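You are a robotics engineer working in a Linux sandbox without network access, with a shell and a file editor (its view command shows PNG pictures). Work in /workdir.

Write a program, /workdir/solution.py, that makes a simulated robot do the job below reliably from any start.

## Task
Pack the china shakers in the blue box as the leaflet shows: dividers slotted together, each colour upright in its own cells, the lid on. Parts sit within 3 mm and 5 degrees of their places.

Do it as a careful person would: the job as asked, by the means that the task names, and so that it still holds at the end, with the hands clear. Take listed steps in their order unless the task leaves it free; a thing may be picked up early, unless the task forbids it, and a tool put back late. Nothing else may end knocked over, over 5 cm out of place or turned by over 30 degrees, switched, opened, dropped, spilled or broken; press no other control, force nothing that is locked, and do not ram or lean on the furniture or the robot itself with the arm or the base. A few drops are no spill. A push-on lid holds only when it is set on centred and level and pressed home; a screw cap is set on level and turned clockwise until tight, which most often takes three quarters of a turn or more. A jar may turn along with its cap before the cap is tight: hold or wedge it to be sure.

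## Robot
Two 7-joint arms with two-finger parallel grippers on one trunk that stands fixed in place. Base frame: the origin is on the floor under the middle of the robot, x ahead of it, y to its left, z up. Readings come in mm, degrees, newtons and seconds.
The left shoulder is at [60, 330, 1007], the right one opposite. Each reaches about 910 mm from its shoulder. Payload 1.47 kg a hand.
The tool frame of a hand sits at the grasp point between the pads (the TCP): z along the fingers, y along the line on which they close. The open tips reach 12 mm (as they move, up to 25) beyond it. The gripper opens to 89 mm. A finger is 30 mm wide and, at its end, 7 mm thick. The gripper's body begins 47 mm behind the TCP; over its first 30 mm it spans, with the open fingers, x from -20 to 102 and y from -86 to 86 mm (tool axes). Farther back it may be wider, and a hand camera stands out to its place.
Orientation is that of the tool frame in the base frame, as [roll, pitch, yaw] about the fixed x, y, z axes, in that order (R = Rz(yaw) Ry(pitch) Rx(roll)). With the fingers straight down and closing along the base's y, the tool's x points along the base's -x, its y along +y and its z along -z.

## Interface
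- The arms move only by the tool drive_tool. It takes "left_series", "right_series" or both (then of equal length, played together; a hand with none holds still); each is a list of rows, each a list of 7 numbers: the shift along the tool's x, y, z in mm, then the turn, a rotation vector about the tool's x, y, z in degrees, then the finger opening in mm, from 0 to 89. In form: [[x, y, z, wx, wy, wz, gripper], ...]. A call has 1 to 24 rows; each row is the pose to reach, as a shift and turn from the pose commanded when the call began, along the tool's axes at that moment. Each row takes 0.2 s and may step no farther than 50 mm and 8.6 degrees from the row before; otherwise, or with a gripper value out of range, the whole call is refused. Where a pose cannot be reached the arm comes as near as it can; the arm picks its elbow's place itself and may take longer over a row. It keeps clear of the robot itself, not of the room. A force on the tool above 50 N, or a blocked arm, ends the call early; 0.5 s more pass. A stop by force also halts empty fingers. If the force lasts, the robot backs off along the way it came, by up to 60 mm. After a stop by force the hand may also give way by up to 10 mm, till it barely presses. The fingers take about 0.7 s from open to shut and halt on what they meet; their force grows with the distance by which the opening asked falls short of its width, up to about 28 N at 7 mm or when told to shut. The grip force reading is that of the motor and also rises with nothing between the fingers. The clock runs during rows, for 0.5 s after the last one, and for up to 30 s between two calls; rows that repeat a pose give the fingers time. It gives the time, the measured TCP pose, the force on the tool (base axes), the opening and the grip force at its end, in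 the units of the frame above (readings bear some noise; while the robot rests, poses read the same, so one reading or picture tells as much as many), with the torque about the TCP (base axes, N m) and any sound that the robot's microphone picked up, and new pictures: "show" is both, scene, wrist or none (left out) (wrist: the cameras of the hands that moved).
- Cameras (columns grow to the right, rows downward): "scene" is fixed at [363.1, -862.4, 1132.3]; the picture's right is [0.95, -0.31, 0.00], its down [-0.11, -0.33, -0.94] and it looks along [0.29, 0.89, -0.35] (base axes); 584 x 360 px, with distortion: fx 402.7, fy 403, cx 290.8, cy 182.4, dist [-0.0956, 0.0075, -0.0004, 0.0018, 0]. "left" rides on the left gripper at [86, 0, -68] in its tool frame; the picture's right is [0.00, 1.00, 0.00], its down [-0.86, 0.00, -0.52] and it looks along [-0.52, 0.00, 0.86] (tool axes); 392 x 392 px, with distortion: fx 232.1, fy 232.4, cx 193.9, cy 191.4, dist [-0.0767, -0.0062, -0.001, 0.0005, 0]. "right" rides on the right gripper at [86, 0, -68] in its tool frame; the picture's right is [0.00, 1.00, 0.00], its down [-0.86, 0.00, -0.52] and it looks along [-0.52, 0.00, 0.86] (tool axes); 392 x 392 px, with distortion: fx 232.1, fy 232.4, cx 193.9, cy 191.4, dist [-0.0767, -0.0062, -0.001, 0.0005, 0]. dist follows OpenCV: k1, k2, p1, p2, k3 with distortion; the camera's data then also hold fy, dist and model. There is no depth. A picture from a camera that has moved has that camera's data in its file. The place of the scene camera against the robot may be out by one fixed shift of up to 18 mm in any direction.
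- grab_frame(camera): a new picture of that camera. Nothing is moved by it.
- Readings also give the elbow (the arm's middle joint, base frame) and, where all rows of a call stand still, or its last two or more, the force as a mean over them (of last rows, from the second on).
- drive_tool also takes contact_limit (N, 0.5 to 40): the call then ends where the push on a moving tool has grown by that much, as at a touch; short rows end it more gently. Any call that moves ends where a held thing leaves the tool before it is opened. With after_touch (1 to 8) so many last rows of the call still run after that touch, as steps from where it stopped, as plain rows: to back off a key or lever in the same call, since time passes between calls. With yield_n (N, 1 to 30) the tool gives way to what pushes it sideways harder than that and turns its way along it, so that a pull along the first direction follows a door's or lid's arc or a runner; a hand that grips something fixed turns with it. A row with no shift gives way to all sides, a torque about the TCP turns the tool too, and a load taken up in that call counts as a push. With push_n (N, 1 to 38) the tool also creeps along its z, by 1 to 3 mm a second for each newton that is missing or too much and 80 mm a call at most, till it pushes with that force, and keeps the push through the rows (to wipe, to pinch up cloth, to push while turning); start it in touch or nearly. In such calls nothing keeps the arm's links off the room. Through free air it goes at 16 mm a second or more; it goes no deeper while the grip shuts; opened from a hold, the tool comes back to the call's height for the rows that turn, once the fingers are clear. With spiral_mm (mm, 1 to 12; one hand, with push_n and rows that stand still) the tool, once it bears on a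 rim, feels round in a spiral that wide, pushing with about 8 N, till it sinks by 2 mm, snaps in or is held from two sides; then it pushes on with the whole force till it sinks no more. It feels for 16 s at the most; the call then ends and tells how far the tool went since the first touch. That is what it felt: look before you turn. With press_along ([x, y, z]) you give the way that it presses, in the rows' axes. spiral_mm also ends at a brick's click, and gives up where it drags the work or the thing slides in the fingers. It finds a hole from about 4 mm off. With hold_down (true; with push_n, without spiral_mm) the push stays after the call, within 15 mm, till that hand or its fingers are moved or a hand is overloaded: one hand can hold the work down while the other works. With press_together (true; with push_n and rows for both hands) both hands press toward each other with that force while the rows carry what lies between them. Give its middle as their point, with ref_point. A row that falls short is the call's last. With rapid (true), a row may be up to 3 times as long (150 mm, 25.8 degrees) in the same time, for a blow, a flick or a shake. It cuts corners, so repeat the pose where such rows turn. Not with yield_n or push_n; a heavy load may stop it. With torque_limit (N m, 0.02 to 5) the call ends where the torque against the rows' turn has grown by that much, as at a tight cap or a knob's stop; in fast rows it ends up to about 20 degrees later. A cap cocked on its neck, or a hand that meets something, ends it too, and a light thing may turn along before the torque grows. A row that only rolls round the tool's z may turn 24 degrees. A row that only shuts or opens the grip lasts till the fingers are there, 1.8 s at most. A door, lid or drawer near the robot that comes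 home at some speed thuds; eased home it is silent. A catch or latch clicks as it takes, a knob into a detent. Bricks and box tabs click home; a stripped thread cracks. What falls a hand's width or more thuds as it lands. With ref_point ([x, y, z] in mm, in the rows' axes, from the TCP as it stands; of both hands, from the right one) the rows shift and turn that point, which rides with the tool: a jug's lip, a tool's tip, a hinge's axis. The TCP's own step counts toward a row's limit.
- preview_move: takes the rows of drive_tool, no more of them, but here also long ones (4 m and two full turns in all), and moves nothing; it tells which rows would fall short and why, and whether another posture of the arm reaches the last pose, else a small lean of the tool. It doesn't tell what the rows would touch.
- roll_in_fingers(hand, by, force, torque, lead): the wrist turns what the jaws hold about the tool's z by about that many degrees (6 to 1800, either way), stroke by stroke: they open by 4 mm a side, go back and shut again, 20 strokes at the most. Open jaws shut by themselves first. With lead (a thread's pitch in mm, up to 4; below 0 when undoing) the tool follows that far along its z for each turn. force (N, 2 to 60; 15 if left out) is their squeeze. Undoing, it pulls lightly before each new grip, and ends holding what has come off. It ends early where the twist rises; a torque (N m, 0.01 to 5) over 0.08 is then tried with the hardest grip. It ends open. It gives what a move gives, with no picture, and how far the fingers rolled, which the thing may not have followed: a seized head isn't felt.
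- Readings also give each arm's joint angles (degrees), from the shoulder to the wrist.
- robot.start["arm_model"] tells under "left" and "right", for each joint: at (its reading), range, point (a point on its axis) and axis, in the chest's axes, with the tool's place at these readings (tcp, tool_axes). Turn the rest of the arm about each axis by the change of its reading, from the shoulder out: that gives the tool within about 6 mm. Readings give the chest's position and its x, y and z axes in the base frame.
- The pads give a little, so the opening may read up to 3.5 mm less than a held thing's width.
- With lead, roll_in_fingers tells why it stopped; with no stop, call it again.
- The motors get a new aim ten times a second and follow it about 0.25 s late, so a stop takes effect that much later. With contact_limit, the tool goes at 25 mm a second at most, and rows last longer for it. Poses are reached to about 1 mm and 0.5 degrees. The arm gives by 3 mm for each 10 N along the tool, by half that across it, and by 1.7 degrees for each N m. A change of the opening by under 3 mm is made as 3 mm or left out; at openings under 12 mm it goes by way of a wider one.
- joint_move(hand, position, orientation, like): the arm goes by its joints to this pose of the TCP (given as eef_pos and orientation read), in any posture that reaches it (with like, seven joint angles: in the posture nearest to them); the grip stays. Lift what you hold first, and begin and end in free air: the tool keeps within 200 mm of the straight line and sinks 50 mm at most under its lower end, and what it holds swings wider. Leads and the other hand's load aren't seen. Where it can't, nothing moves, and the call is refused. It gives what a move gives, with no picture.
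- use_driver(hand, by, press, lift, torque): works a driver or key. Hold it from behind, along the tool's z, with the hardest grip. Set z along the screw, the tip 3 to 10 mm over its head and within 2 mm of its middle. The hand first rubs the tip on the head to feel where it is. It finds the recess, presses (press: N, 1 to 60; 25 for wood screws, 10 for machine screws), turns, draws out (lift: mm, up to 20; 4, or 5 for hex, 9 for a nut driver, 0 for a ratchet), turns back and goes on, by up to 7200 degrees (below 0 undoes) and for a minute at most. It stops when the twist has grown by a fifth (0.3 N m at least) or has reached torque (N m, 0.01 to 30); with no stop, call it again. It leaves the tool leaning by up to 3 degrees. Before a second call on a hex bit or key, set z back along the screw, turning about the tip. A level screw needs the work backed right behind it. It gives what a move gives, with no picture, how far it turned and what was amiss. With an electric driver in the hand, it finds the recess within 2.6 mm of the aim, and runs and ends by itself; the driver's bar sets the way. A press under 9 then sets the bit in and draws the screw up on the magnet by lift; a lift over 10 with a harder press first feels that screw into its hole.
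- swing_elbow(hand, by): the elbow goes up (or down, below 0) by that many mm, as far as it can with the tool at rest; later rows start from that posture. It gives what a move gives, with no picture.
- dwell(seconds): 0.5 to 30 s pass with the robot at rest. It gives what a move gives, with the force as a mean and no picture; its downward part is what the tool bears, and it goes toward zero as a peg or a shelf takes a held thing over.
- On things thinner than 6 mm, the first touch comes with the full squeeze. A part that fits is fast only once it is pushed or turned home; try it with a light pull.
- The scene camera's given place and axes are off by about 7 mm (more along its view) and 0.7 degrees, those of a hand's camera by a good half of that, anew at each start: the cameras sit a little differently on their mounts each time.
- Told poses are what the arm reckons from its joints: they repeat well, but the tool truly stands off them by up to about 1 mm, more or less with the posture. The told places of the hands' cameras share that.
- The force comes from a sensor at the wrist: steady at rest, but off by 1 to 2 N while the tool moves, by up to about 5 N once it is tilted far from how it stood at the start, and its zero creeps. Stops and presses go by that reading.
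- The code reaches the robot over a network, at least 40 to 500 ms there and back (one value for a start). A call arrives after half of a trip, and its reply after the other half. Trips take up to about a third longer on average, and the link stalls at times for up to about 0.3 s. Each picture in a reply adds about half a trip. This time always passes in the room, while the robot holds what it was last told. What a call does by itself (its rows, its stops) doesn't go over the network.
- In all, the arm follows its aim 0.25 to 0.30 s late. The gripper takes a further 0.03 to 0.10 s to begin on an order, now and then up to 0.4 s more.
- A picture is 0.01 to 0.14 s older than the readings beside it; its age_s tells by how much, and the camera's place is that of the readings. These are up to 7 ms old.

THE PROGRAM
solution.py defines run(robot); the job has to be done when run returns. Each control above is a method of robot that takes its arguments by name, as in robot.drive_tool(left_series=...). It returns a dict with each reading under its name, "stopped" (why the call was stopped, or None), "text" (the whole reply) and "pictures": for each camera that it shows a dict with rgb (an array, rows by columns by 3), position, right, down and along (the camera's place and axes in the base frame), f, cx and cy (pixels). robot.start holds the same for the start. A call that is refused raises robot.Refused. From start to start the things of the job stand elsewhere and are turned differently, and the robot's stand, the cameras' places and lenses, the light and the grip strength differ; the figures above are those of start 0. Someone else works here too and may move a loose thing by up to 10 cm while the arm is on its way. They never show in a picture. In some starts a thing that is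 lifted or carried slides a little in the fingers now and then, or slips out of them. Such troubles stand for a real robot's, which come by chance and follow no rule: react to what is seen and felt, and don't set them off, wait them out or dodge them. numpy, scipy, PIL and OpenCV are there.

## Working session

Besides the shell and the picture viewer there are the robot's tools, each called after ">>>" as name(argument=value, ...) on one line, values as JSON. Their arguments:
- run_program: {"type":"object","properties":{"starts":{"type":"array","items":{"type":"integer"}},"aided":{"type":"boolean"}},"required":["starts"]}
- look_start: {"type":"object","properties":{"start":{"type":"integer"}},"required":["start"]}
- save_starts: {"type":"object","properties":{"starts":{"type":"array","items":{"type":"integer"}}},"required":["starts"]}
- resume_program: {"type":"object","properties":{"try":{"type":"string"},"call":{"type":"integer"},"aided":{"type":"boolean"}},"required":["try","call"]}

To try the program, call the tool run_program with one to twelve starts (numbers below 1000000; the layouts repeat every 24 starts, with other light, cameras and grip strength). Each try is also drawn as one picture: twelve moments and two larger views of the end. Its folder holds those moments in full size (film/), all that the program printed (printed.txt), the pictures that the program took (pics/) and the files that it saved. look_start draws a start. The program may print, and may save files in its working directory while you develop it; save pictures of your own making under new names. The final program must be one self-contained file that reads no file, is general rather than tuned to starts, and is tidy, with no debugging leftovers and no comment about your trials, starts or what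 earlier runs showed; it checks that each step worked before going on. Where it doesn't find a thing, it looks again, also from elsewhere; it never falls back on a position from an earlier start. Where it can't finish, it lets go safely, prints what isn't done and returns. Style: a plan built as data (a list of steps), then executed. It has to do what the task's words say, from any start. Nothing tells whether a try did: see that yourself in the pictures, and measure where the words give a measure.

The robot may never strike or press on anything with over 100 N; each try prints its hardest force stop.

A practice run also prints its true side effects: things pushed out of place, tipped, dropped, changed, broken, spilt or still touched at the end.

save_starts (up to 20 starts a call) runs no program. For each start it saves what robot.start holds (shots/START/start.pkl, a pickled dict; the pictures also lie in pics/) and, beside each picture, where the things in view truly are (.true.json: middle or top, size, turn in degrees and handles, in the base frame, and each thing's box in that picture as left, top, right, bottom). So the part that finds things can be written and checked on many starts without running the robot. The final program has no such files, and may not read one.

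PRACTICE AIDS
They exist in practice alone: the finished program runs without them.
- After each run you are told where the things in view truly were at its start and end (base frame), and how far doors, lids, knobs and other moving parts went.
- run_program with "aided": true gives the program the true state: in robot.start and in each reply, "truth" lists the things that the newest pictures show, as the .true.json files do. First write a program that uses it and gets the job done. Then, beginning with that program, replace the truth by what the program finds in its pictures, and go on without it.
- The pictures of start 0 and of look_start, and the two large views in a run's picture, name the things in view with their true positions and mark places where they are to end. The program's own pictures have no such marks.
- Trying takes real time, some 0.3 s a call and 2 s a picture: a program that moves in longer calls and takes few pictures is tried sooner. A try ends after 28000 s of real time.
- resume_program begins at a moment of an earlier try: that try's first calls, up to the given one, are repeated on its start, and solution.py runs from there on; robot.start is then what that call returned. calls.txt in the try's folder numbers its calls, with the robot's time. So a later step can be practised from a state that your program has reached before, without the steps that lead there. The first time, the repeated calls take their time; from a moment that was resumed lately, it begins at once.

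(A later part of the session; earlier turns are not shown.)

```bash
cd /workdir; cat dev/p9x_job.py dev/z_debug.py; cat rep.sh; cat lib.py
```

```text
# --------------------------------------------------------------------------
# Handling the parts
# --------------------------------------------------------------------------

def ease(hand, goal, step, force):
    """Go gently to a pose; tells whether something was touched on the way."""
    stopped = hand.drive(hand.route([goal], step), contact_limit=force)
    if stopped or apart(hand.pose, goal)[0] > 1.3: LOG('ease', stopped and stopped[11:].replace('the force on the tool', 'F')[:40], (hand.pose[:3, 3] - goal[:3, 3]), round(apart(hand.pose, goal)[1], 1), 'F', hand.force, 'gap', hand.gap)
    return bool(stopped)


def holds(hand):
    return hand.gap > 1.5


def expect(bench, part, views, least=0.35):
    """Check that the part is where it is thought to be, as far as the pictures show that place."""
    share, count = support(part, views, bench.standing)
    LOG('see', part.name, part.middle, round(part.tilt), round(share, 2), count, TRUTH(part), view=views[-1] if views else None)
    if share < least and count > 25:
        raise Trouble(f'the {part.name} is not where it should be')


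def inspect(bench, hand, part):
    """Measure a part closely from several sides, and the box too if the part is in it."""
    views = bench.look_at(hand, part.middle, (-90, 0, 90), 180 + part.shape.radius)
    if views and part.name != 'lid' and bench.in_box(part):
        bench.measure_box(views)
    locate(part, LOOSE, views, bench.standing, (6, 4, 2))
    bench.refine(part, views)
    expect(bench, part, views, 0.45)


def glance(bench, hand, shaker):
    """Measure an upright shaker by one picture."""
    views = [hand.look()]
    if bench.in_box(shaker):
        bench.measure_box(views)
    locate(shaker, AT_REST, views, bench.standing)
    expect(bench, shaker, views)
    return views


def check_grip(hand, knocked=False):
    """Take a picture, and find from it how the load has slid or swung between the fingers."""
    view, part = hand.look(), hand.load
    if not holds(hand):
        raise Trouble(f'the {part.name} has slipped from the fingers')
    play, first = HANDLING[part.name].play, hand.pose @ hand.first_grip
    across, pinch_point = hand.pose[:3, 1], apply(hand.pose, PINCH * UP)
    along = unit(np.cross(across, UP))
    axes = np.array([along, across, np.cross(along, across)]).T
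    options = []
    for slide, swing in itertools.product(range(0, 16, 3), np.arange(-3, 4) * (5 if part.name in SHAKERS else 2.5)):
        guess = part.at(about(pinch_point, turn(*swing * across)) @ drawn_up(first, -slide))
        freedom = doubt((play, 0.4, 1.5), (play / 2, play, play / 2), axes, pinch_point - guess.middle)
        fit({guess: freedom}, [view], (), (6, 3, 2))
        distance, angle = norm(guess.middle - part.middle), abs(turn_of(guess.pose @ inv(part.pose)) @ across)
        options.append((support(guess, [view])[0] - 0.006 * distance - (0.005 if knocked else 0.02) * angle, guess.pose))
    merit, pose = max(options, key=lambda option: option[0])
    if merit > 0.35:
        part.pose, hand.grip = pose, inv(hand.pose) @ pose
    change = hand.grip @ inv(hand.first_grip)
    LOG('grip', part.name, apply(change, PINCH * UP) - PINCH * UP, turn_of(change), round(merit, 2), TRUTH(part), view=view)
    return view


def clasp(bench, move):
    """Come down on a part, watching it, and shut the fingers; gives the part's pose between them."""
    hand, part, grasp = move.hand, move.part, move.grasp
    views = []

    def tool(height):
        return hand.eased(raised(pick_pose(hand, part, grasp, move.approach), height), HANDLING[part.name].pivot)

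    def watch():
        if part.name in SHAKERS and part.tilt < 7 and not views:
            return views.extend(glance(bench, hand, part))
        views.append(hand.look())
        if part is bench.box:
            bench.measure_box(views[-1:])
        else:
            fit({part: MEASURED}, views, bench.standing, (3, 2))
        expect(bench, part, views[-1:])

    LOG('clasp', hand.side, part.name, part.middle, round(part.tilt), 'lean', lean_of(tool(0)), 'spin', round(hand.spin(tool(0))), 'cost', round(move.cost, 1), hand.reply['t'])
    bench.use(hand)
    hand.order = grasp.opening
    bench.travel(hand, tool(60))
    for height, step in ((30, 6), (0, 4)):
        watch()
        if ease(hand, tool(height), step, 5):
            bench.mishaps.append(tool(0))
            raise Trouble(f'something is in the way over the {part.name}')
    watch()
    if apart(hand.pose, tool(0))[0] > 1.5:
        ease(hand, tool(0), 2, 5)
    error = inv(hand.pose) @ part.pose @ turn(z=move.approach.turn) @ grasp.pose
    hand.open_to(0)
    LOG('shut', hand.gap, round(grasp.width, 1), error[:3, 3], turn_of(error), 'F', hand.force)
    if not holds(hand) or abs(hand.gap - grasp.width) > 6:
        hand.open_to(grasp.opening)
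        bench.mishaps.append(tool(0))
        raise Trouble(f'the fingers did not shut on the {part.name} as they should')
    return shift(error[0, 3], 0, error[2, 3]) @ turn(y=turn_of(error)[1]) @ inv(grasp.pose)


def take(bench, move):
    """Lift a part; tells whether it came along.  If it slips at once, it is left where it was."""
    hand, part = move.hand, move.part
    hand.grip = hand.first_grip = clasp(bench, move)
    start, width = hand.pose, hand.gap
    hand.load, hand.origin, part.packed = part, start @ hand.grip, None
    stopped = hand.drive(hand.route([hand.eased(drawn_up(start, 14))], 3.5))
    if not stopped and holds(hand):
        check_grip(hand)
        if hand.gap > width - 2.5 and apart(hand.grip, hand.first_grip)[0] < 8:
            low = bench.inland(hand) if part.name in SHAKERS else hand.pose
            LOG('inland', hand.pose[:2, 3], low[:2, 3])
            hand.move(low, bench.aloft(hand, low), step=14)
            return True
    LOG('SLIP', stopped, hand.gap)
    if holds(hand):
        ease(hand, start, 1.5, 3)
    let_go(hand, move.grasp.opening)
    part.pose = hand.origin
    return False


def let_go(hand, gap=None):
    """Open the fingers and draw them up clear of the part."""
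    if hand.load:
        hand.load.pose = hand.pose @ hand.grip
    hand.open_to(gap or release_gap(hand.gap))
    hand.load = None
    hand.move(hand.eased(raised(hand.pose, 20)), hand.eased(raised(hand.pose, 50)), step=10)


def set_down(bench, hand, goal):
    """Set the load down by touch, in about this pose; tells whether it found a footing there."""
    def tool(height):
        return hand.eased(drawn_up(goal @ inv(hand.grip), height))

    bench.travel(hand, tool(40))
    check_grip(hand)
    touched = ease(hand, tool(18), 5, 4) or ease(hand, tool(-14), 1.5, 3)
    if not holds(hand):
        raise Trouble(f'the {hand.load.name} has slipped from the fingers')
    if not touched or (hand.pose @ hand.grip)[2, 3] > goal[2, 3] + (22 if hand.load.name in SHAKERS else 9):
        return False
    let_go(hand)
    return True


def relay(bench, part, keep_out=()):
    """Move a shaker to where it is easier to take, upright if that can be done in one go; tells whether there is a way."""
    if part.tilt > 7:
        inspect(bench, bench.nearest_hand(part.middle), part)
    move = relay_move(bench, part, keep_out)
    LOG('relay', part.name, move.hand and (move.goal[:3, 3], round(angle_between(move.goal[:3, 2], UP))))
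    if move.hand and take(bench, move):
        if not set_down(bench, move.hand, move.goal):
            bench.mishaps.append(move.goal @ move.grasp.pose)
            raise Trouble(f'the {part.name} shaker found no footing')
        if part.tilt < 25:
            part.pose = shift(*part.pose[:2, 3], TABLE + BOARD * (bench.board_depth(part.middle) > 0))
            glance(bench, move.hand, part)
    return bool(move.hand)


def slide_box(bench, way):
    """Lead the box over the table by its collar."""
    move = sliding_move(bench, way)
    if not move.hand:
        raise Trouble('the box cannot be taken by its collar')
    hand = move.hand
    clasp(bench, move)
    tool = inv(bench.box.pose) @ hand.pose
    start = hand.pose
    stopped = hand.drive(hand.way(start, way[0] @ tool, 3) + [pose @ tool for pose in way[1:] + way[-1:]], contact_limit=15)
    LOG('slid', stopped, hand.force, xyyaw(way[0]), xyyaw(way[-1]))
    bench.place_box(shift(z=start[2, 3] - hand.pose[2, 3]) @ hand.pose @ inv(tool))
    let_go(hand)
    bench.find_box(hand)


def prepare(bench, steps):
    """Stand up the shakers that might fall or are in the way, and slide the box to where the arms work well."""
    stuck, moved, slides = [], [], 0
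    for _ in range(4 * len(SHAKERS)):
        way, in_way = box_way(bench, steps, stuck)
        LOG('box_way', xyyaw(bench.box.pose), way and xyyaw(way[-1]), [thing.name for thing in in_way])
        shakers = [part for part in bench.loose(*SHAKERS) if (part in in_way or bench.unsteady(part)) and part not in stuck]
        if shakers:
            part = min(shakers, key=lambda part: (part.tilt > 7, part.tilt > 50, bench.table.top.depth(part.middle)))
            moved.append(part)
            if moved.count(part) > 4 or not relay(bench, part, [bench.box.at(pose) for pose in way[::6] + way[-1:]]):
                stuck.append(part)
        elif way and slides < 3:
            slide_box(bench, way)
            stuck, slides = [], slides + 1
        else:
            return


def line_up(bench, hand, seat):
    """Bring the load over its seat, till a picture shows it there; tells whether nothing came in between."""
    height = HANDLING[hand.load.name].hover
    for _ in range(4):
        goal = raised(bench.box.pose @ seat, height) @ inv(hand.grip)
        touched = ease(hand, hand.eased(goal), 5, 4)
        if not bench.measure_box([check_grip(hand, touched)]) or touched:
            return False
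        miss = inv(raised(bench.box.pose @ seat, height)) @ hand.load.pose
        LOG('miss', miss[:3, 3], turn_of(miss), PLACE(hand.load))
        if norm(miss[:2, 3]) < 0.7 and norm(turn_of(miss)) < 1:
            break
    return True


def lower(bench, hand, seat):
    """Let the load down into its seat, and press it home; tells whether it got there."""
    handling = HANDLING[hand.load.name]
    start = hand.pose
    height = (inv(bench.box.pose @ seat) @ start @ hand.grip)[2, 3]

    def down_to(level, step, force):
        ease(hand, raised(start, level - height), step, force)
        return height + hand.pose[2, 3] - start[2, 3]

    if down_to(handling.depth - 10, 1.2, 4) > handling.depth - 6:
        return False
    left = down_to(6, 3, 6)
    if left < 8:
        left = down_to(-10, 1.2, 3)
    LOG('touched', round(left, 2))
    if handling.press and left < 14:
        left = down_to(-4 - handling.press, 1.5, handling.press)
        LOG('pressed', round(left, 2), hand.force, hand.reply[hand.side + '_wrist_torque'])
    return left < 6


def misfit(bench, part, place):
    """How far a part is from a place in the box: 1 is as far as it may be."""
    seat = part.at(bench.box.pose @ place)
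    turned = min(apart(seat.pose @ turn(z=angle), part.pose)[1] for angle in HALVES)
    error = (part.middle - seat.middle) / (HANDLING[part.name].tolerance, HANDLING[part.name].tolerance, 3)
    return max(norm(error), (part.tilt if part.name in SHAKERS else turned) / 3)


def insert(bench, hand, place):
    """Bring the load to its place in the box and leave it there."""
    part, knocked = hand.load, False
    for offset in ((0, 0), (0, 0), (1.5, 0), (-1.5, 0), (0, 1.5), (0, -1.5), (3, 0), (-3, 0)):
        _, seat = best_seat(bench, hand, part, Grasp(inv(hand.grip), hand.gap, 0, 0), place)
        if seat is None:
            raise Trouble(f'the {part.name} cannot be brought to its place as it is held')
        seat = seat @ shift(*offset)
        hover = bench.aloft(hand, bench.box.pose @ seat @ inv(hand.grip))
        LOG('insert', part.name, offset, 'lean', lean_of(hover), 'spin', round(hand.spin(hover)), 'slack', round(hand.slack(hover)))
        bench.travel(hand, hover)
        if not bench.measure_box([check_grip(hand, knocked)]):
            bench.find_box(hand)
        elif line_up(bench, hand, seat) and lower(bench, hand, seat):
            let_go(hand)
            part.pose = bench.box.pose @ seat
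            (glance if part.name in SHAKERS else inspect)(bench, hand, part)
            miss = inv(bench.box.pose @ seat) @ part.pose
            LOG('PLACED', part.name, miss[:3, 3], turn_of(miss), round(misfit(bench, part, place), 1), PLACE(part), hand.reply['t'])
            return
        else:
            knocked = True
    raise Trouble(f'the {part.name} does not go into its place')


def fetch(bench, steps):
    """Get the part for the first of the steps into a hand, and give that hand."""
    name, place = steps[0]
    for _ in range(6):
        parts = [part for part in bench.loose(name) if bench.in_box(part)] or bench.loose(name)
        if not parts:
            raise Trouble(f'no {name} is to be seen')
        move = packing_move(bench, parts, place)
        if name in SHAKERS and (not move.hand or move.part.tilt > 7):
            if any(relay(bench, part) for part in sorted(parts, key=lambda part: part.tilt)):
                continue
            move = packing_move(bench, parts, place)
            if not move.hand:
                raise Trouble(f'no {name} shaker can be got at')
        if not move.hand:
            prepare(bench, steps)
            continue
        if name not in SHAKERS:
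            inspect(bench, move.hand, move.part)
            move = packing_move(bench, [move.part], place)
        if move.hand and take(bench, move):
            return move.hand
    raise Trouble(f'no {name} can be brought to its place')


def put_back(bench, hand):
    """Free a hand: a shaker is stood at a free spot, anything else goes back to where it was taken."""
    part = hand.load
    goals = [hand.origin @ shift(y=aside) for aside in (0, 0.8, -0.8, 1.8, -1.8)]
    if part.name in SHAKERS:
        poses, costs = spot_poses(bench, part, *free_spots(bench, part, [], 35), (0, -9, 9, 95, -95))
        _, goal = best_set_down(bench, hand, part, Grasp(inv(hand.grip), hand.gap, 0, 0), poses, costs)
        goals = goals[:1] if goal is None else [goal, goals[0]]
    if not any(set_down(bench, hand, goal) for goal in goals):
        let_go(hand)


def recover(bench):
    """Get clear of whatever went wrong, with empty hands."""
    hand = bench.active
    if hand:
        hand.open_to(hand.order)
        if hand.load and not holds(hand):
            bench.things.remove(hand.load)
            hand.load = None
        hand.drive(hand.route([bench.aloft(hand, hand.pose)], 12))
        if hand.load:
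            put_back(bench, hand)


def check_shakers(bench):
    """Look into the box from all sides; tells whether each shaker still stands in its place."""
    hand = bench.nearest_hand(bench.box.middle)
    views = bench.look_at(hand, bench.box.middle, (-90, 0, 90), 250)
    if not (views and bench.measure_box(views)):
        raise Trouble('the box is no longer where it was')
< truncated lines 334-419 >
...ions(precision=1, suppress=True, linewidth=250)
DBG = dict(out=open('dbg.txt', 'w'), snaps=[], count=0, truth=[], bench=None, t0=time.process_time())
def xyyaw(T): return np.r_[T[:3, 3], bearing(T[:3, 0])]
def LOG(*a, view=None):
    b = DBG['bench']
    tag = ''
    if view is not None:
        tag = f'#{len(DBG["snaps"])} '
        h = view.hand
        DBG['snaps'].append(dict(label=' '.join(map(str, a[:2])), pic=view.number, side=h.side, fix=h.fix, offset=h.offset, gap=view.gap, shade=np.median(h.balance.votes or [(4.85, 0.06, -0.05)], axis=0),
                                 things=[(t.name, t.pose, bool(t.packed), t is h.load) for t in b.things], truth=view.truth))
    print(tag + ' '.join(' '.join(str(x).split()).replace('[ ', '[').replace(' ]', ']') for x in a), file=DBG['out'], flush=True)
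def TRUTH(part):
    c = [t for t in DBG['truth'] or [] if t['name'].startswith(part.name) and ('box' not in t['name']) or part.name == 'box' and 'box' in t['name']]
    if not c: return ''
    t = min(c, key=lambda t: norm(np.array(t['centre']) - part.middle))
    return f"true{np.array(t['centre']) - part.middle} t{t.get('tilt')}" + (f" y{(t['yaw'] - xyyaw(part.pose)[3] + 90) % 180 - 90:.1f}" if part.name not in SHAKERS else '')
_view = View.__init__
def _init(self, hand, picture):
    _view(self, hand, picture); self.number = DBG['count']; self.truth = DBG['truth']
View.__init__ = _init
_bench = Bench.__init__
def _binit(self, robot):
    DBG['bench'] = self; _bench(self, robot)
Bench.__init__ = _binit
class _Robot:
    def __init__(s, r): s.r = r; s.start = r.start; s.Refused = r.Refused
    def __getattr__(s, n):
        f = getattr(s.r, n)
        def call(**k):
            r = f(**k)
            if n == 'grab_frame': DBG['count'] += 1; DBG['truth'] = r.get('truth')
            for l in r.get('text', '').split('\n'):
                if 'sound' in l.lower() or 'heard' in l.lower(): LOG('SOUND', l[:200])
            return r
        return call
_run = run
def run(robot):
    try:
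        _run(_Robot(robot))
    except BaseException:
        LOG(traceback.format_exc()); print(traceback.format_exc()[-400:])
    LOG('cpu', round(time.process_time() - DBG['t0']))
    pickle.dump(DBG['snaps'], open('snaps.pkl', 'wb'))
def PLACE(part):
    T = DBG['truth'] or []
    c = [t for t in T if t['name'].startswith(part.name) and 'box' not in t['name']]
    b = [t for t in T if t['name'] == 'blue shaker box']
    if not c or not b: return ''
    t = min(c, key=lambda t: norm(np.array(t['centre']) - part.middle))
    p = apply(inv(shift(*b[0]['centre']) @ turn(z=b[0]['yaw'])), t['centre'])
    odd = {'long divider': (0, .5), 'short divider': (0, 0)}.get(part.name, (.5, 0))
    return f"TRUE{np.r_[p[:2] - (np.round(p[:2] / 49 - odd) + odd) * 49, p[2] + 19 - part.shape.middle[2]]} t{t.get('tilt')}"
#!/bin/sh
# usage: rep.sh RUNNUMBER  -> short report per start
for d in runs/$1_start*; do echo "== $d"; grep -h "TROUBLE\|SLIP\|SOUND\|^relay\|^slid\|Traceback\|^stock.*{'" $d/dbg.txt | sed 's/array//g; s/the commanded pose is now the measured one//' | cut -c1-150 | uniq -c | sed 's/^ *1 //'; python3 - $d <<'P'
import re,sys,numpy as np
L=[l for l in open(sys.argv[1]+'/dbg.txt') if l.startswith('PLACED')]
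m=[float(re.search(r'\] (\d+\.\d) ',l).group(1)) for l in L]
t=[np.hypot(*map(float,re.search(r'TRUE\[(.*?)\]',l).group(1).split()[:2])) for l in L if 'TRUE' in l]
n=sum(l.startswith('insert') for l in open(sys.argv[1]+'/dbg.txt'))
print(f'placed {len(L)} inserts {n} worst misfit {max(m or [0])} worst true {max(t or [0]):.1f}')
P
done
import pickle,glob,types,sys,time,cv2,numpy as np
from v import sheet
np.set_printoptions(precision=2,suppress=True,linewidth=200)
src=''.join(open(f).read() for f in sorted(glob.glob('/workdir/dev/p[0-9]*.py')))
open('/tmp/sol_all.py','w').write(src)
def LOG(*a,**k): pass
def TRUTH(p): return ""
PLACE=TRUTH
exec(compile(src,'/tmp/sol_all.py','exec'),globals())
class Fake:
    def __init__(s,start): s.start=start
def load(run,start=None):
    L=pickle.load(open(f'/workdir/runs/{run}/log.pkl','rb'))
    st=L[0][2] if L[0][0]=='start' else pickle.load(open(f'/workdir/shots/{run.split("start")[1]}/start.pkl','rb'))
    sp=bare_spots(st['pictures']['scene']); H={s:Hand(Fake(st),s,Balance(sp)) for s in ('left','right')}
    V={}
    for k,s in enumerate(H): V[-1-k]=View(H[s],st['pictures'][s]); V[-1-k].name='start'
    for i,(n,h,r,l) in enumerate(L):
        if h is None: continue
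        H[h].read(l); V[i]=View(H[h],r['pictures'][h]); V[i].name=n; V[i].truth=r.get('truth')
    return H,V,L
def bgr(v): return np.ascontiguousarray(v.rgb[...,::-1]).astype(np.uint8)
def truths(L):
    T={}
    for n,h,r,l in L:
        if n=='lift': break
        for t in r.get('truth') or []:
            c=np.array(t['centre']); k=T.setdefault(t['name'],[])
            if all(norm(c-np.array(u['centre']))>12 for u in k): k.append(t)
    return T
class Plot:
    def __init__(s,xr,yr,step=(.2,.2),n=700):
        s.xr,s.yr,s.n=xr,yr,n; s.im=np.full((n,n,3),255,np.uint8)
        for x in np.arange(np.ceil(xr[0]/step[0])*step[0],xr[1],step[0]):
            u=int(s.uv(x,0)[0]); s.im[:,u]=215; cv2.putText(s.im,f'{x:.3g}' if abs(x)>1e-6 else '0',(u+1,n-4),0,.35,(0,0,0))
        for y in np.arange(np.ceil(yr[0]/step[1])*step[1],yr[1],step[1]):
            u=int(s.uv(0,y)[1]); s.im[min(u,n-1)]=215; cv2.putText(s.im,f'{y:.3g}' if abs(y)>1e-6 else '0',(1,u-2),0,.35,(0,0,0))
    def uv(s,x,y): return (x-s.xr[0])/(s.xr[1]-s.xr[0])*s.n,(s.yr[1]-y)/(s.yr[1]-s.yr[0])*s.n
    def dots(s,x,y,c,r=1):
        for u,v in zip(*s.uv(np.array(x),np.array(y))): cv2.circle(s.im,(int(u),int(v)),r,c,-1)
COL={'red':(0,0,255),'yellow':(0,200,220),'blue':(255,0,0),'green':(0,170,0),'white':(255,0,255),'black':(0,0,0),'cream':(220,220,0),'card':(20,70,140),'navy':(120,40,0),'wood':(100,170,255),'tab':(80,0,140),'table':(150,150,150)}
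def tonemap(v):
    o=np.zeros((392,392,3))+60.
    for k in ('table','wood','card','tab','white','cream','black','navy','red','yellow','blue','green'):
        v.tone(k,np.zeros((1,2))); t=v.tones[k][...,None]/255; o=o*(1-t)+t*np.array(COL[k])
    return o.astype(np.uint8)
def draw(v,things,sc=3,others=(),im=None):
    a=cv2.resize(bgr(v),None,fx=sc,fy=sc,interpolation=cv2.INTER_CUBIC) if im is None else im
    for t in things:
        f=trace(t,v,others,2)
        if f:
            uv=v.project(apply(t.pose,f.points)); w=misses(f,1.8)[1]
            for p,x in zip(uv,w): cv2.circle(a,tuple(((p+.5)*sc*16-8).astype(int)),10 if sc<2.5 else 18,(0,255,0) if x>.3 else (0,0,255) if x<.1 else (0,255,255),-1,cv2.LINE_AA,4)
    return a
def crop(v,things,pt,r,size=400,others=(),dots=True):
    c=v.project(np.array(pt,float)); rp=r*232/max(apply(inv(v.pose),pt)[2],30); sc=size/(2*rp)
    M=np.array([[sc,0,size/2-sc*c[0]],[0,sc,size/2-sc*c[1]]]); a=cv2.warpAffine(bgr(v),M,(size,size),flags=cv2.INTER_CUBIC)
    for t in things if dots else ():
        f=trace(t,v,others,2)
        if f:
            uv=v.project(apply(t.pose,f.points)); w=misses(f,1.8)[1]
            for p,x in zip(uv@M[:,:2].T+M[:,2],w): cv2.circle(a,tuple((p*16).astype(int)),18,(0,255,0) if x>.3 else (0,0,255) if x<.1 else (0,255,255),-1,cv2.LINE_AA,4)
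    return a
def xyyaw(T): return np.r_[T[:3,3],bearing(T[:3,0])]
from scipy.spatial import cKDTree
def measure(make,params,jobs,free=None,rounds=(3,2,2,2),sig=3.0):
    """jobs: list of (freedom dict, views, hands, others, things using make)"""
    free=free or list(params)
    for reach in rounds:
        sh=make(**params); dsh=[make(**{**params,k:params[k]+0.01}) for k in free]
        N=np.eye(len(free))/sig**2; b=np.zeros(len(free)); res=[]
        for freedom,views,hands,others,using in jobs:
            for t in using: t.shape=sh
            fit(freedom,views,others,(reach,),hands)
            movers=list(freedom)+list(hands); n=6*len(movers); P=len(free)
            A=np.zeros((n+P,n+P)); A[:n,:n]=np.diag(np.concatenate([freedom.get(m,MOUNT_DOUBT) for m in movers])**-2.); g=np.zeros(n+P)
            for t in using:
                for v in views:
                    f=trace(t,v,others,reach)
                    if not f: continue
                    w_,wt=misses(f,reach*.5); wt=wt*min(1,np.sqrt(40/len(wt))); lo,lc=levers(f); J=np.zeros((len(wt),n+P))
                    i=movers.index(t); J[:,6*i:6*i+6]=lo
                    if v.hand in movers: i=movers.index(v.hand); J[:,6*i:6*i+6]=lc
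                    eye=apply(inv(t.pose),v.eye)
                    for k,s2 in enumerate(dsh):
                        pts=s2.edges[:,0] if isinstance(s2,Blocks) else s2.outline(eye).points
                        d,ix=cKDTree(pts).query(f.points); J[:,n+k]=np.where(d<.1,((pts[ix]-f.points)*lo[:,:3]).sum(1)/0.01,0)
                    A+=J.T@(J*wt[:,None]); g+=J.T@(w_*wt); res.append(w_[wt>.05])
            K=A[n:,:n]@inv(A[:n,:n]); N+=A[n:,n:]-K@A[:n,n:]; b+=g[n:]-K@g[:n]
        d=np.linalg.solve(N,b)
        for k,x in zip(free,d): params[k]=float(params[k]+x)
    print({k:round(v,2) for k,v in params.items()},'sd',np.sqrt(np.diag(inv(N))),'rms',np.concatenate(res).std())
    return params
def fixes(H): return ' '.join(f'{h.side[0]}{np.r_[h.fix[:3,3],turn_of(h.fix)]}' for h in H.values())
def rv(v,T,o,ex,ey,xr,yr,sc,grid=10,gam=1):
    xs=np.arange(xr[0],xr[1],1/sc);ys=np.arange(yr[1],yr[0],-1/sc);X,Y=np.meshgrid(xs,ys)
    uv=v.project(apply(T,np.array(o)+X[...,None]*np.array(ex)+Y[...,None]*np.array(ey))).astype(np.float32)
    im=cv2.remap((255*(bgr(v)/255)**gam).astype(np.uint8),uv,None,cv2.INTER_CUBIC); o=im.copy()
    for x in range(int(np.ceil(xr[0]/grid))*grid,int(xr[1]),grid): u=int(round((x-xr[0])*sc)); o[:,u]=(0,255,255); cv2.putText(im,str(x),(u,10),0,.33,(0,255,255))
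    for y in range(int(np.floor(yr[1]/grid))*grid,int(yr[0]),-grid): u=int(round((yr[1]-y)*sc)); o[u]=(0,255,255); cv2.putText(im,str(y),(0,u),0,.33,(0,255,255))
    return cv2.addWeighted(im,.8,o,.2,0)
FR=(20,20,1,.1,.1,10)
def calib(run):
    H,V,L=load(run); T=truths(L); t=T['blue shaker box'][0]; ref=shift(*t['centre'][:2],740)@turn(z=t['yaw'])
    for h in H.values():
        box=Thing('box',BOX,ref); vs=[v for v in V.values() if v.hand is h and v.name!='lift' and (norm(v.eye-box.middle)<420 or v.name=='start')]
        fit({box:FR},vs,reaches=(12,8,5,3,2),hands=[h])
        if len(vs)>3:
            for v in V.values():
                if v.hand is h: v.told=shift(*ref[:3,3]-box.pose[:3,3])@v.told
    return H,V,L,T,Thing('box',BOX,ref)
def cal(run):
    import os
    f=f'/tmp/cal_{run}.pkl'
    if not os.path.exists(f):
        H,V,L,T,box=calib(run); pickle.dump(({s:h.fix for s,h in H.items()},{i:v.told for i,v in V.items()},box.pose),open(f,'wb'))
    H,V,L=load(run); fx,told,bp=pickle.load(open(f,'rb'))
    for s in H: H[s].fix=fx[s]
    for i in V: V[i].told=told[i]
    return H,V,L,truths(L),Thing('box',bp)
RUNS=[f'010_start{n}' for n in range(24,36)]
def survey(V): return [v for v in V.values() if v.name in('survey','box','start')]

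def bench_of(run):
    H,V,L,T,box=cal(run); b=Bench(Fake(L[0][2])); b.hands=list(H.values()); b.views=survey(V); b.table=Table(b.hands,b.hands[0].balance.spots)
    for v in b.views: b.table.add(v)
    return b,T
def tr(T,name):
    return [t for k in T if k.startswith(name) and 'box' not in k for t in T[k]]
def stocked(run):
    b,T=bench_of(run); b.things=[Thing(n,p) for n,p in pickle.load(open(f'/tmp/things_{run}.pkl','rb'))]
    return b,T
def planview(b,extra=(),size=520):
    P=Plot((-560,760),(300,1000),(100,100),size); P.uv=lambda y,x:((760-y)/1320*size*1.6,(1000-x)/1320*size*1.6)
    P.im=np.full((int(size*1.6*700/1320),int(size*1.6),3),255,np.uint8)
    g=GRID[b.table.top.depth(GRID)>0]; P.dots(g[:,1],g[:,0],(215,215,215),3)
    for t in sorted(b.things,key=lambda t:t.name!='board'):
        s=t.skin(6); P.dots(s[:,1],s[:,0],COL.get(t.name,{'board':(150,200,255),'box':(200,100,0),'lid':(100,50,0)}.get(t.name,(60,90,140))),1)
    for t in extra: s=t.skin(12); P.dots(s[:,1],s[:,0],(255,0,255),0)
    return P.im
import json
def pics_of(run): return [f for f in sorted(glob.glob(f'/workdir/runs/{run}/pics/*.json'),key=lambda f:int(f.split('/')[-1].split('_')[0])) if 'true' not in f and '/000_' not in f]
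def picture(f):
    d=json.load(open(f)); d['rgb']=cv2.imread(f.replace('.json','.png'))[...,::-1].copy(); return d
class FH(Hand):
    def __init__(s,side,pic,fix,offset,gap,shade):
        s.side,s.lens,s.fix,s.offset,s.gap,s.balance=side,Lens(pic),fix,offset,gap,Balance(GRID[0,:0]); s.balance.votes=[np.array(shade)]
_S={}
def snap(run,k):
    if run not in _S: _S[run]=pickle.load(open(f'/workdir/runs/{run}/snaps.pkl','rb')),pics_of(run)
    s=_S[run][0][k]; p=picture(_S[run][1][s['pic']-1])
    v=View(FH(s['side'],p,s['fix'],s['offset'],s['gap'],s['shade']),p); v.label=s['label']; v.truth=s['truth']
    things=[]
    for n,pose,packed,held in s['things']:
        t=Thing(n,pose); t.packed=packed; t.held=held; things.append(t)
    return v,things
def show(run,ks,sc=1.3,cols=3,out='v/a.png',names=None):
    ims=[]
    for k in ks:
        v,th=snap(run,k); a=draw(v,[t for t in th if t.name not in('board','leaflet') and (names is None or t.name in names)],sc,th); cv2.putText(a,f'{k} {v.label}'[:30],(3,14),0,.5,(0,255,255)); ims.append(a)
    sheet(ims,out,cols,1)
def replay(run,n,fixes=None):
    """A bench with the first n pictures of a run (fingers shut), without moving."""
    k=int(run.split('start')[1])%24
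    st=pickle.load(open(f'/workdir/shots/{k}/start.pkl','rb'))
    st=dict(st); st['pictures']={s:picture(f'/workdir/runs/{run}/pics/000_{s}.json') for s in ('left','right','scene')}
    b=Bench(Fake(st))
    for f in pics_of(run)[:n]:
        h=b.hands['right' in f.split('/')[-1]]; h.gap=0.0
        b.views.append(View(h,picture(f))); b.table.add(b.views[-1])
    for h,x in zip(b.hands,fixes or ()):
        h.offset=np.array(x[:3],float); h.fix=shift(*x[3:6])@turn(*x[6:])
    return b

def bench_at(run,k,n=20):
    b=replay(run,n); s=pickle.load(open(f'/workdir/runs/{run}/snaps.pkl','rb'))[k]
    for name,pose,packed,held in s['things']:
        t=Thing(name,pose); t.packed=packed; b.things.append(t)
    for t in b.all('board'): b.table.bears(t)
    b.workers=b.hands if int(run.split('start')[1])%24!=2 else b.hands[:1]
    return b

def hue_gap(a, b): return norm((a - b)[..., 1:] * (1, 0.6), axis=-1)
def restock(run,k,lo,hi):
    """Bench with the pictures lo..hi (1-based, as in snaps) and the calibration of snap k."""
    b=replay(run,0); b.views=[]; b.table.renew()
    S=pickle.load(open(f'/workdir/runs/{run}/snaps.pkl','rb'))
    for h in b.hands:
        s=next((s for s in S if s['side']==h.side),None)
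        if s: h.fix,h.offset=s['fix'],s['offset']
    for f in pics_of(run)[lo-1:hi]:
        h=b.hands['right' in f.split('/')[-1]]; h.gap=0.0
        b.views.append(View(h,picture(f))); b.table.add(b.views[-1])
    b.workers=b.hands
    return b
```

```bash
cd /workdir; sed -n 325,415p dev/p9x_job.py; head -8 dev/z_debug.py
```

```text
            put_back(bench, hand)


def check_shakers(bench):
    """Look into the box from all sides; tells whether each shaker still stands in its place."""
    hand = bench.nearest_hand(bench.box.middle)
    views = bench.look_at(hand, bench.box.middle, (-90, 0, 90), 250)
    if not (views and bench.measure_box(views)):
        raise Trouble('the box is no longer where it was')
    for part in bench.all(*SHAKERS):
        step, part.packed = part.packed, None
        locate(part, AT_REST, views, bench.standing)
        expect(bench, part, views)
        LOG('check', part.name, round(misfit(bench, part, step.place), 2), PLACE(part))
        if misfit(bench, part, step.place) < 1.2:
            part.packed = step
    return not bench.loose(*SHAKERS)


# --------------------------------------------------------------------------
# The job
# --------------------------------------------------------------------------

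Step = namedtuple('Step', 'part place')

ROWS = (('red', 'red', 'yellow', 'yellow'), ('blue', 'blue', 'green', 'green'), ('white', 'white', 'black', 'black'))
PLAN = [*(Step('long divider', shift(0, y * PITCH, FLOOR)) for y in (0.5, -0.5)),
        *(Step('short divider', shift(x * PITCH, 0, FLOOR) @ turn(z=90)) for x in (-1, 0, 1)),
        *(Step(colour, shift((column - 1.5) * PITCH, (1 - row) * PITCH, FLOOR))
          for row, colours in enumerate(ROWS) for column, colour in enumerate(colours)),
        Step('lid', shift(z=LEDGE))]
MAX_TROUBLES, MAX_ROUNDS = 8, 45


def urgency(bench, step):
    """The shakers may go in any order: first those far from the table's edge, which clears a low way for the others."""
    ranks = [-1 if bench.in_box(part) else bench.exposure(part.middle) for part in bench.loose(step.part)]
    return step.part not in SHAKERS, min(ranks, default=np.inf)


def steps_left(bench):
    """Tick off the steps whose part is in its place, and give the others."""
    for step in PLAN:
        if not any(thing.packed is step for thing in bench.things):
            for part in bench.loose(step.part):
                if part in bench.standing and misfit(bench, part, step.place) < 1:
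                    part.packed = step
    steps = [step for step in PLAN if not any(thing.packed is step for thing in bench.things)]
    if steps and steps[0].part in SHAKERS:
        steps.sort(key=lambda step: urgency(bench, step))
    return steps


def do_next_step(bench, steps):
    if len(steps) == len(PLAN):
        prepare(bench, steps)
    if steps[0].part == 'lid' and not any(map(bench.in_box, bench.all('lid'))) and not check_shakers(bench):
        return
    insert(bench, fetch(bench, steps), steps[0].place)


def run(robot):
    bench = Bench(robot)
    for hand in sorted(bench.hands, key=lambda hand: abs(hand.pose[1, 3])):
        hand.order = 0.0
        hand.repose(hand.rest)
        hand.open_to(0)
    steps, begun, troubles, sure = PLAN, [], 0, False
    for _ in range(MAX_ROUNDS):
        try:
            if not sure:
                recover(bench)
                bench.take_stock(begun)
                sure = True
            steps = steps_left(bench)
            if not steps:
                break
            begun = steps[:1]
            do_next_step(bench, steps)
        except (Trouble, robot.Refused) as trouble:
            LOG('TROUBLE', trouble)
            print(trouble)
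            troubles, sure = troubles + 1, False
            if troubles > MAX_TROUBLES:
                break
    try:
        recover(bench)
        bench.use(None)
    except (Trouble, robot.Refused) as trouble:
        print(trouble)
    print('Not done: ' + ', '.join(step.part for step in steps) if steps else 'The box is packed and closed.')


import pickle, time, traceback
np.set_printoptions(precision=1, suppress=True, linewidth=250)
DBG = dict(out=open('dbg.txt', 'w'), snaps=[], count=0, truth=[], bench=None, t0=time.process_time())
def xyyaw(T): return np.r_[T[:3, 3], bearing(T[:3, 0])]
def LOG(*a, view=None):
    b = DBG['bench']
```

```bash
cd /workdir; ls runs/021_start32; ls runs | tail -20; for d in runs/021_*; do echo == $d; grep -h "PLACED black\|^check black\|PLACED white\|^check white" $d/dbg.txt | cut -c1-140; done
```

```text
calls.txt
dbg.txt
film
film.png
pics
printed.txt
snaps.pkl
solution.py
019_start25
019_start33
019_start35
019_start60
019_start62
019_start68
020_start24
020_start26
020_start27
020_start35
020_start60
020_start62
020_start68
021_start28
021_start29
021_start30
021_start31
021_start32
021_start34
021_start61
== runs/021_start28
PLACED black [0.2 -1.6 0.2] [-0.1 -0.1 0.] 0.7  693.0
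PLACED white [-0.7 -0. 0.2] [0.1 0.2 -0.] 0.3 TRUE[0.1 -0.7 0.] t0 775.1
PLACED black [0.4 -2.3 0.1] [0. -0. -0.] 1.0  898.7
PLACED black [0.1 -0.8 0.1] [0. -0. -0.] 0.4  945.1
PLACED white [0. -0.1 0.5] [0.1 0. -0.] 0.2 TRUE[0.2 0.7 0.] t0 985.7
check white 0.25 TRUE[0.1 -0.7 0.] t0
check white 0.19 TRUE[0.2 0.7 0.] t0
check black 0.85 
check black 0.84 
== runs/021_start29
PLACED white [-0.9 0.1 0.4] [0.1 0.1 0.] 0.4 TRUE[-0.6 -0.7 0.] t0 655.0
PLACED black [0.1 0.5 -0.1] [0. -0. -0.] 0.2  694.5
PLACED white [0.7 -0.5 0.5] [-0.1 0.2 -0.] 0.4 TRUE[0.5 0.5 0.] t0 977.6
PLACED black [-0. -0.6 0.1] [-0.1 -0.1 0.] 0.2  1060.8
check black 0.86 
check white 0.41 TRUE[-0.6 -0.7 0.] t0
check black 2.7 
check white 0.64 TRUE[0.5 0.5 0.] t0
PLACED black [-1.6 2.5 0.1] [0.2 -0.1 -0.] 1.3  1123.3
PLACED black [-2.2 0.6 -0.1] [0.1 0.1 -0.] 1.0  1155.1
check black 0.74 
check white 0.51 TRUE[-0.6 -0.7 0.] t0
check black 0.88 
check white 0.69 TRUE[1. -0.3 0.] t0
== runs/021_start30
PLACED white [0.6 0.3 0.5] [-0. 0.1 0.] 0.4 TRUE[-0.3 0.1 0.] t0 1043.2
PLACED black [-0.5 2.2 -0.1] [-0.1 -0. -0.] 1.0  1085.2
PLACED black [0.4 1.2 0.1] [-0.1 0. -0.] 0.5  1122.1
PLACED black [1. 2.5 0.1] [-0.1 0. 0.] 1.2  1167.5
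PLACED black [-0.2 -2.3 -0.] [-0.1 0. 0.] 1.0  1318.9
PLACED white [0.6 -0.8 0.5] [0.1 0.1 -0.] 0.5 TRUE[0.2 -0.5 0.] t0 1645.0
check white 0.39 TRUE[-0.3 0.1 0.] t0
check black 0.92 
check black 0.47 
check white 0.6 TRUE[0.2 -0.5 0.] t0
== runs/021_start31
PLACED white [-0.2 -0.9 0.2] [0. 0.1 0.] 0.4 TRUE[-0.1 -0.4 0.] t0 779.2
PLACED black [0.9 -1. -0.] [-0.1 -0. 0.] 0.6  817.0
PLACED white [0.4 0.4 0.4] [0.1 0.1 0.] 0.3 TRUE[-0.2 -0.3 0.] t0 977.3
PLACED black [1.1 0.9 -0.1] [0. 0. -0.] 0.6  1015.8
check white 0.4 TRUE[-0.2 -0.3 0.] t0
check white 0.23 TRUE[-0.1 -0.4 0.] t0
check black 1.18 
check black 0.36 
check white 0.4 TRUE[-0.2 -0.3 0.] t0
check white 0.28 TRUE[-0.1 -0.4 0.] t0
check black 1.08 
check black 0.45 
== runs/021_start32
PLACED black [0.4 0.9 0.1] [-0.1 0. -0.] 0.5  908.9
PLACED black [0.3 1.6 0.1] [-0.1 0. 0.] 0.7  946.9
PLACED white [-0.3 0.8 0.5] [0. 0.2 -0.] 0.4 TRUE[0.7 0.6 0.] t0 991.4
PLACED white [-0.3 -0.4 0.6] [0.1 0.1 -0.] 0.3 TRUE[-0.3 -0.2 0.] t0 1076.7
check white 0.55 TRUE[-0.3 -0.2 0.] t0
check black 1.08 
check white 0.43 TRUE[0.7 0.6 0.] t0
check black 1.15 
== runs/021_start34
PLACED black [0.6 1.1 0.1] [-0.1 0. 0.] 0.6  798.2
PLACED white [-0.3 -0.1 0.4] [0.1 0.1 -0.] 0.2 TRUE[-0.4 0.4 0.] t0 881.4
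PLACED black [-0.7 1.3 0.] [0. 0. -0.] 0.6  1044.1
PLACED white [0.3 -0.2 0.4] [-0.1 0.1 -0.] 0.2 TRUE[0. 0.5 0.] t0 1090.1
check white 0.26 TRUE[0. 0.5 0.] t0
check white 0.29 TRUE[-0.4 0.4 0.] t0
check black 1.16 
check black 0.87 
== runs/021_start61
PLACED black [0.8 1.3 0.] [-0. 0. -0.] 0.7  646.0
PLACED white [0.7 -0.3 0.6] [-0. 0.1 0.] 0.4 TRUE[-0.6 1.2 0.] t0 684.6
PLACED white [-0.6 0.1 0.5] [0. 0.2 0.] 0.3 TRUE[1.2 -0.7 0.] t0 839.3
PLACED black [1. -1.6 0.2] [0. -0. 0.] 0.8  923.1
check black 1.82 
check white 0.53 TRUE[-0.4 0.2 0.] t0
check white 0.37 TRUE[1.2 -0.7 0.] t0
check black 1.52 
PLACED black [-2. -0.2 0.1] [-0.1 -0. 0.] 0.9  987.0
PLACED black [-0.1 1.1 0.2] [-0.3 -0.1 0.] 0.6  1024.0
check black 1.44 
check white 0.52 TRUE[-0.4 0.2 0.] t0
check white 0.49 TRUE[1.2 -0.7 0.] t0
check black 1.06 
PLACED black [-2.4 1.1 0.1] [-0. 0. 0.] 1.1  1084.3
PLACED black [-1.3 1.6 0.1] [-0.1 -0. 0.] 0.9  1145.9
check black 0.99 
check white 0.52 TRUE[-0.4 0.2 0.] t0
check white 0.53 TRUE[1.2 -0.7 0.] t0
check black 1.12 
```

```bash
cd /workdir; grep -h "black" runs/021_start*/dbg.txt | grep -i "true" | cut -c1-150 | head -50; grep -h "black" runs/021_start*/dbg.txt | grep -ci "true"; grep -n -A12 "^clasp.*black" runs/021_start61/dbg.txt | cut -c1-170 | head -70
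```

```text
0
190:clasp right black [694. -164. 779.2] 0 lean [-0. -0.] spin 0 cost 15.4 609.1
191-#99 see black [693.2 -164.2 779.] 0 0.71 138 
192-#100 see black [693. -164.4 779.] 0 0.69 144 
193-#101 see black [693. -164.5 779.] 0 0.75 135 
194-shut 32.0 30.4 [0. 0.6 0.] [0.4 -0.1 -0.] F [-0.9 0.6 0.2]
195-#102 grip black [0. -0. -0.5] [-0. -0. -0.] 0.76 
196-inland [693.2 -164.2] [693.2 -164.2]
197-insert black (0, 0) lean [0. -0.] spin -48 slack 58
198-#103 grip black [0. -0. 0.1] [0. -0. 0.] 0.6 
199-#104 measure_box [-0.2 0.2 -0.2 -0.] 1.0 176 true[0.7 0.9 0.2] t0 y-0.1
200-#105 grip black [-0. 0. 0.] [0. -0. 0.] 0.66 
201-#106 measure_box [0. 0.1 0.4 0.] 1.0 133 true[0.7 0.8 -0.2] t0 y-0.1
202-miss [0.2 0.3 -0.] [0.3 0.3 -0.1] 
--
319:clasp right black [547.3 -310.7 779.3] 0 lean [-0. 0.] spin -2 cost 39.0 879.2
320-#171 see black [546.4 -310.6 779.] 0 0.73 140 
321-#172 see black [546.3 -310.6 779.] 0 0.78 144 
322-#173 see black [546.3 -310.7 779.1] 0 0.74 151 
323-shut 31.7 30.4 [-0.2 0.5 -0.1] [-0.1 0.1 -0.1] F [-0.6 0.8 -0.1]
324-#174 grip black [0. 0. -0.1] [-0. 0. 0.] 0.7 
325-inland [546.7 -310.2] [686.7 -310.2]
326-insert black (0, 0) lean [-0.2 -0.] spin 1 slack 91
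327-#175 grip black [-0. 0.1 -0.8] [-0. -0. -0.] 0.73 
328-#176 measure_box [-0.4 0.1 -0.1 0.] 0.98 154 true[1.7 0.7 -0.1] t0 y-0.1
329-#177 grip black [-0. 0.2 -0.7] [-0. -0. -0.] 0.71 
330-#178 measure_box [0.2 -0. 0.1 -0.1] 0.98 123 true[1.5 0.7 -0.3] t0 y-0.1
331-miss [-0.5 -0.5 -0.8] [-0. 0.1 -0.1] 
--
365:clasp left black [557.8 80.5 776.] 0 lean [-0. -0.] spin -26 cost 38.9 939.1
366-#196 measure_box [-0.4 0.1 -0. 0.] 0.93 193 true[1.8 0.5 -0.1] t0 y-0.1
367-#197 see black [556.3 80.2 776.] 0 0.62 132 
368-#198 see black [556.2 80.1 776.2] 0 0.6 122 
369-#199 see black [556.2 80. 776.9] 0 0.53 114 
370-shut 32.0 30.4 [-0.1 -0. -0.5] [0.1 0.1 0.] F [0.1 0.1 0.]
371-#200 grip black [-0. -0.5 -0.5] [0. -0. 0.] 0.64 
372-inland [557. 79.7] [557. 79.7]
373-insert black (0, 0) lean [-0.1 0.1] spin -71 slack 143
374-#201 grip black [-0. 0.5 -0.6] [-0. -0. -0.] 0.62 
375-#202 measure_box [-0. -0. -0.1 -0.1] 0.9 209 true[1.9 0.6 0.1] t0 y-0.1
376-#203 grip black [-0. -0.2 -0.8] [0. -0. 0.] 0.56 
377-#204 measure_box [-0.2 0. 0.5 0.1] 0.9 184 true[2.1 0.6 -0.4] t0 y-0.2
--
387:clasp left black [549.9 31.3 775.2] 0 lean [0.1 0.2] spin -22 cost 40.1 987.0
388-#209 measure_box [0.2 0.4 0.1 0.] 0.96 203 true[1.8 0.5 -0.3] t0 y-0.1
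389-#210 see black [549.8 31.7 775.4] 0 0.63 131 
390-#211 see black [549.8 31.6 775.7] 0 0.58 132 
391-#212 see black [549.8 31.4 776.] 0 0.52 115 
392-shut 32.0 30.4 [0.8 0.1 -0.3] [-0.2 -0.1 -0.1] F [0.5 -0.1 1.8]
393-#213 grip black [-0. -0.4 -1.4] [0. -0. -0.] 0.6 
394-inland [549.8 31.1] [549.8 31.1]
395-insert black (0, 0) lean [-0. 0.1] spin -21 slack 127
396-#214 grip black [-0. 0.2 -1.3] [-0. -0. 0.] 0.61 
397-#215 measure_box [-0.2 0.1 0. 0.] 0.98 189 true[1.9 0.4 -0.4] t0 y-0.1
398-#216 grip black [-0. 0.7 -1.] [-0. -0. 0.] 0.64 
399-#217 measure_box [-0.1 -0.2 0.1 -0.] 0.93 150 true[2. 0.5 -0.4] t0 y-0.1
--
437:clasp left black [551.4 82.1 775.6] 0 lean [-0.2 -0.2] spin -71 cost 40.0 1034.9
438-#237 measure_box [-0.6 0.1 0.1 0.] 0.88 283 true[1.9 0.6 -0.3] t0 y-0.1
439-#238 see black [553.1 80.2 775.7] 0 0.62 138 
440-#239 see black [553. 80.2 775.9] 0 0.59 137 
441-#240 see black [552.9 80.1 775.9] 0 0.54 122 
442-shut 32.0 30.4 [0.3 -0.3 -0.6] [0.1 -0.2 0.] F [0.1 0.2 0.]
443-#241 grip black [0. -0.2 -1.2] [0. -0. -0.] 0.55 
444-inland [552.9 80.4] [552.9 80.4]
445-insert black (0, 0) lean [0. 0.2] spin 64 slack 143
446-#242 grip black [0. -0.2 -1.2] [0. -0. -0.] 0.59 
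447-#243 measure_box [0.3 -0.1 -0.3 0.] 1.0 166 true[1.7 0.7 0.] t0 y-0.1
448-#244 grip black [0. -0.2 -1.4] [0. -0. -0.] 0.56 
449-#245 measure_box [-0. 0.1 0.1 0.] 0.97 131 true[1.7 0.6 -0.1] t0 y-0.1
--
```

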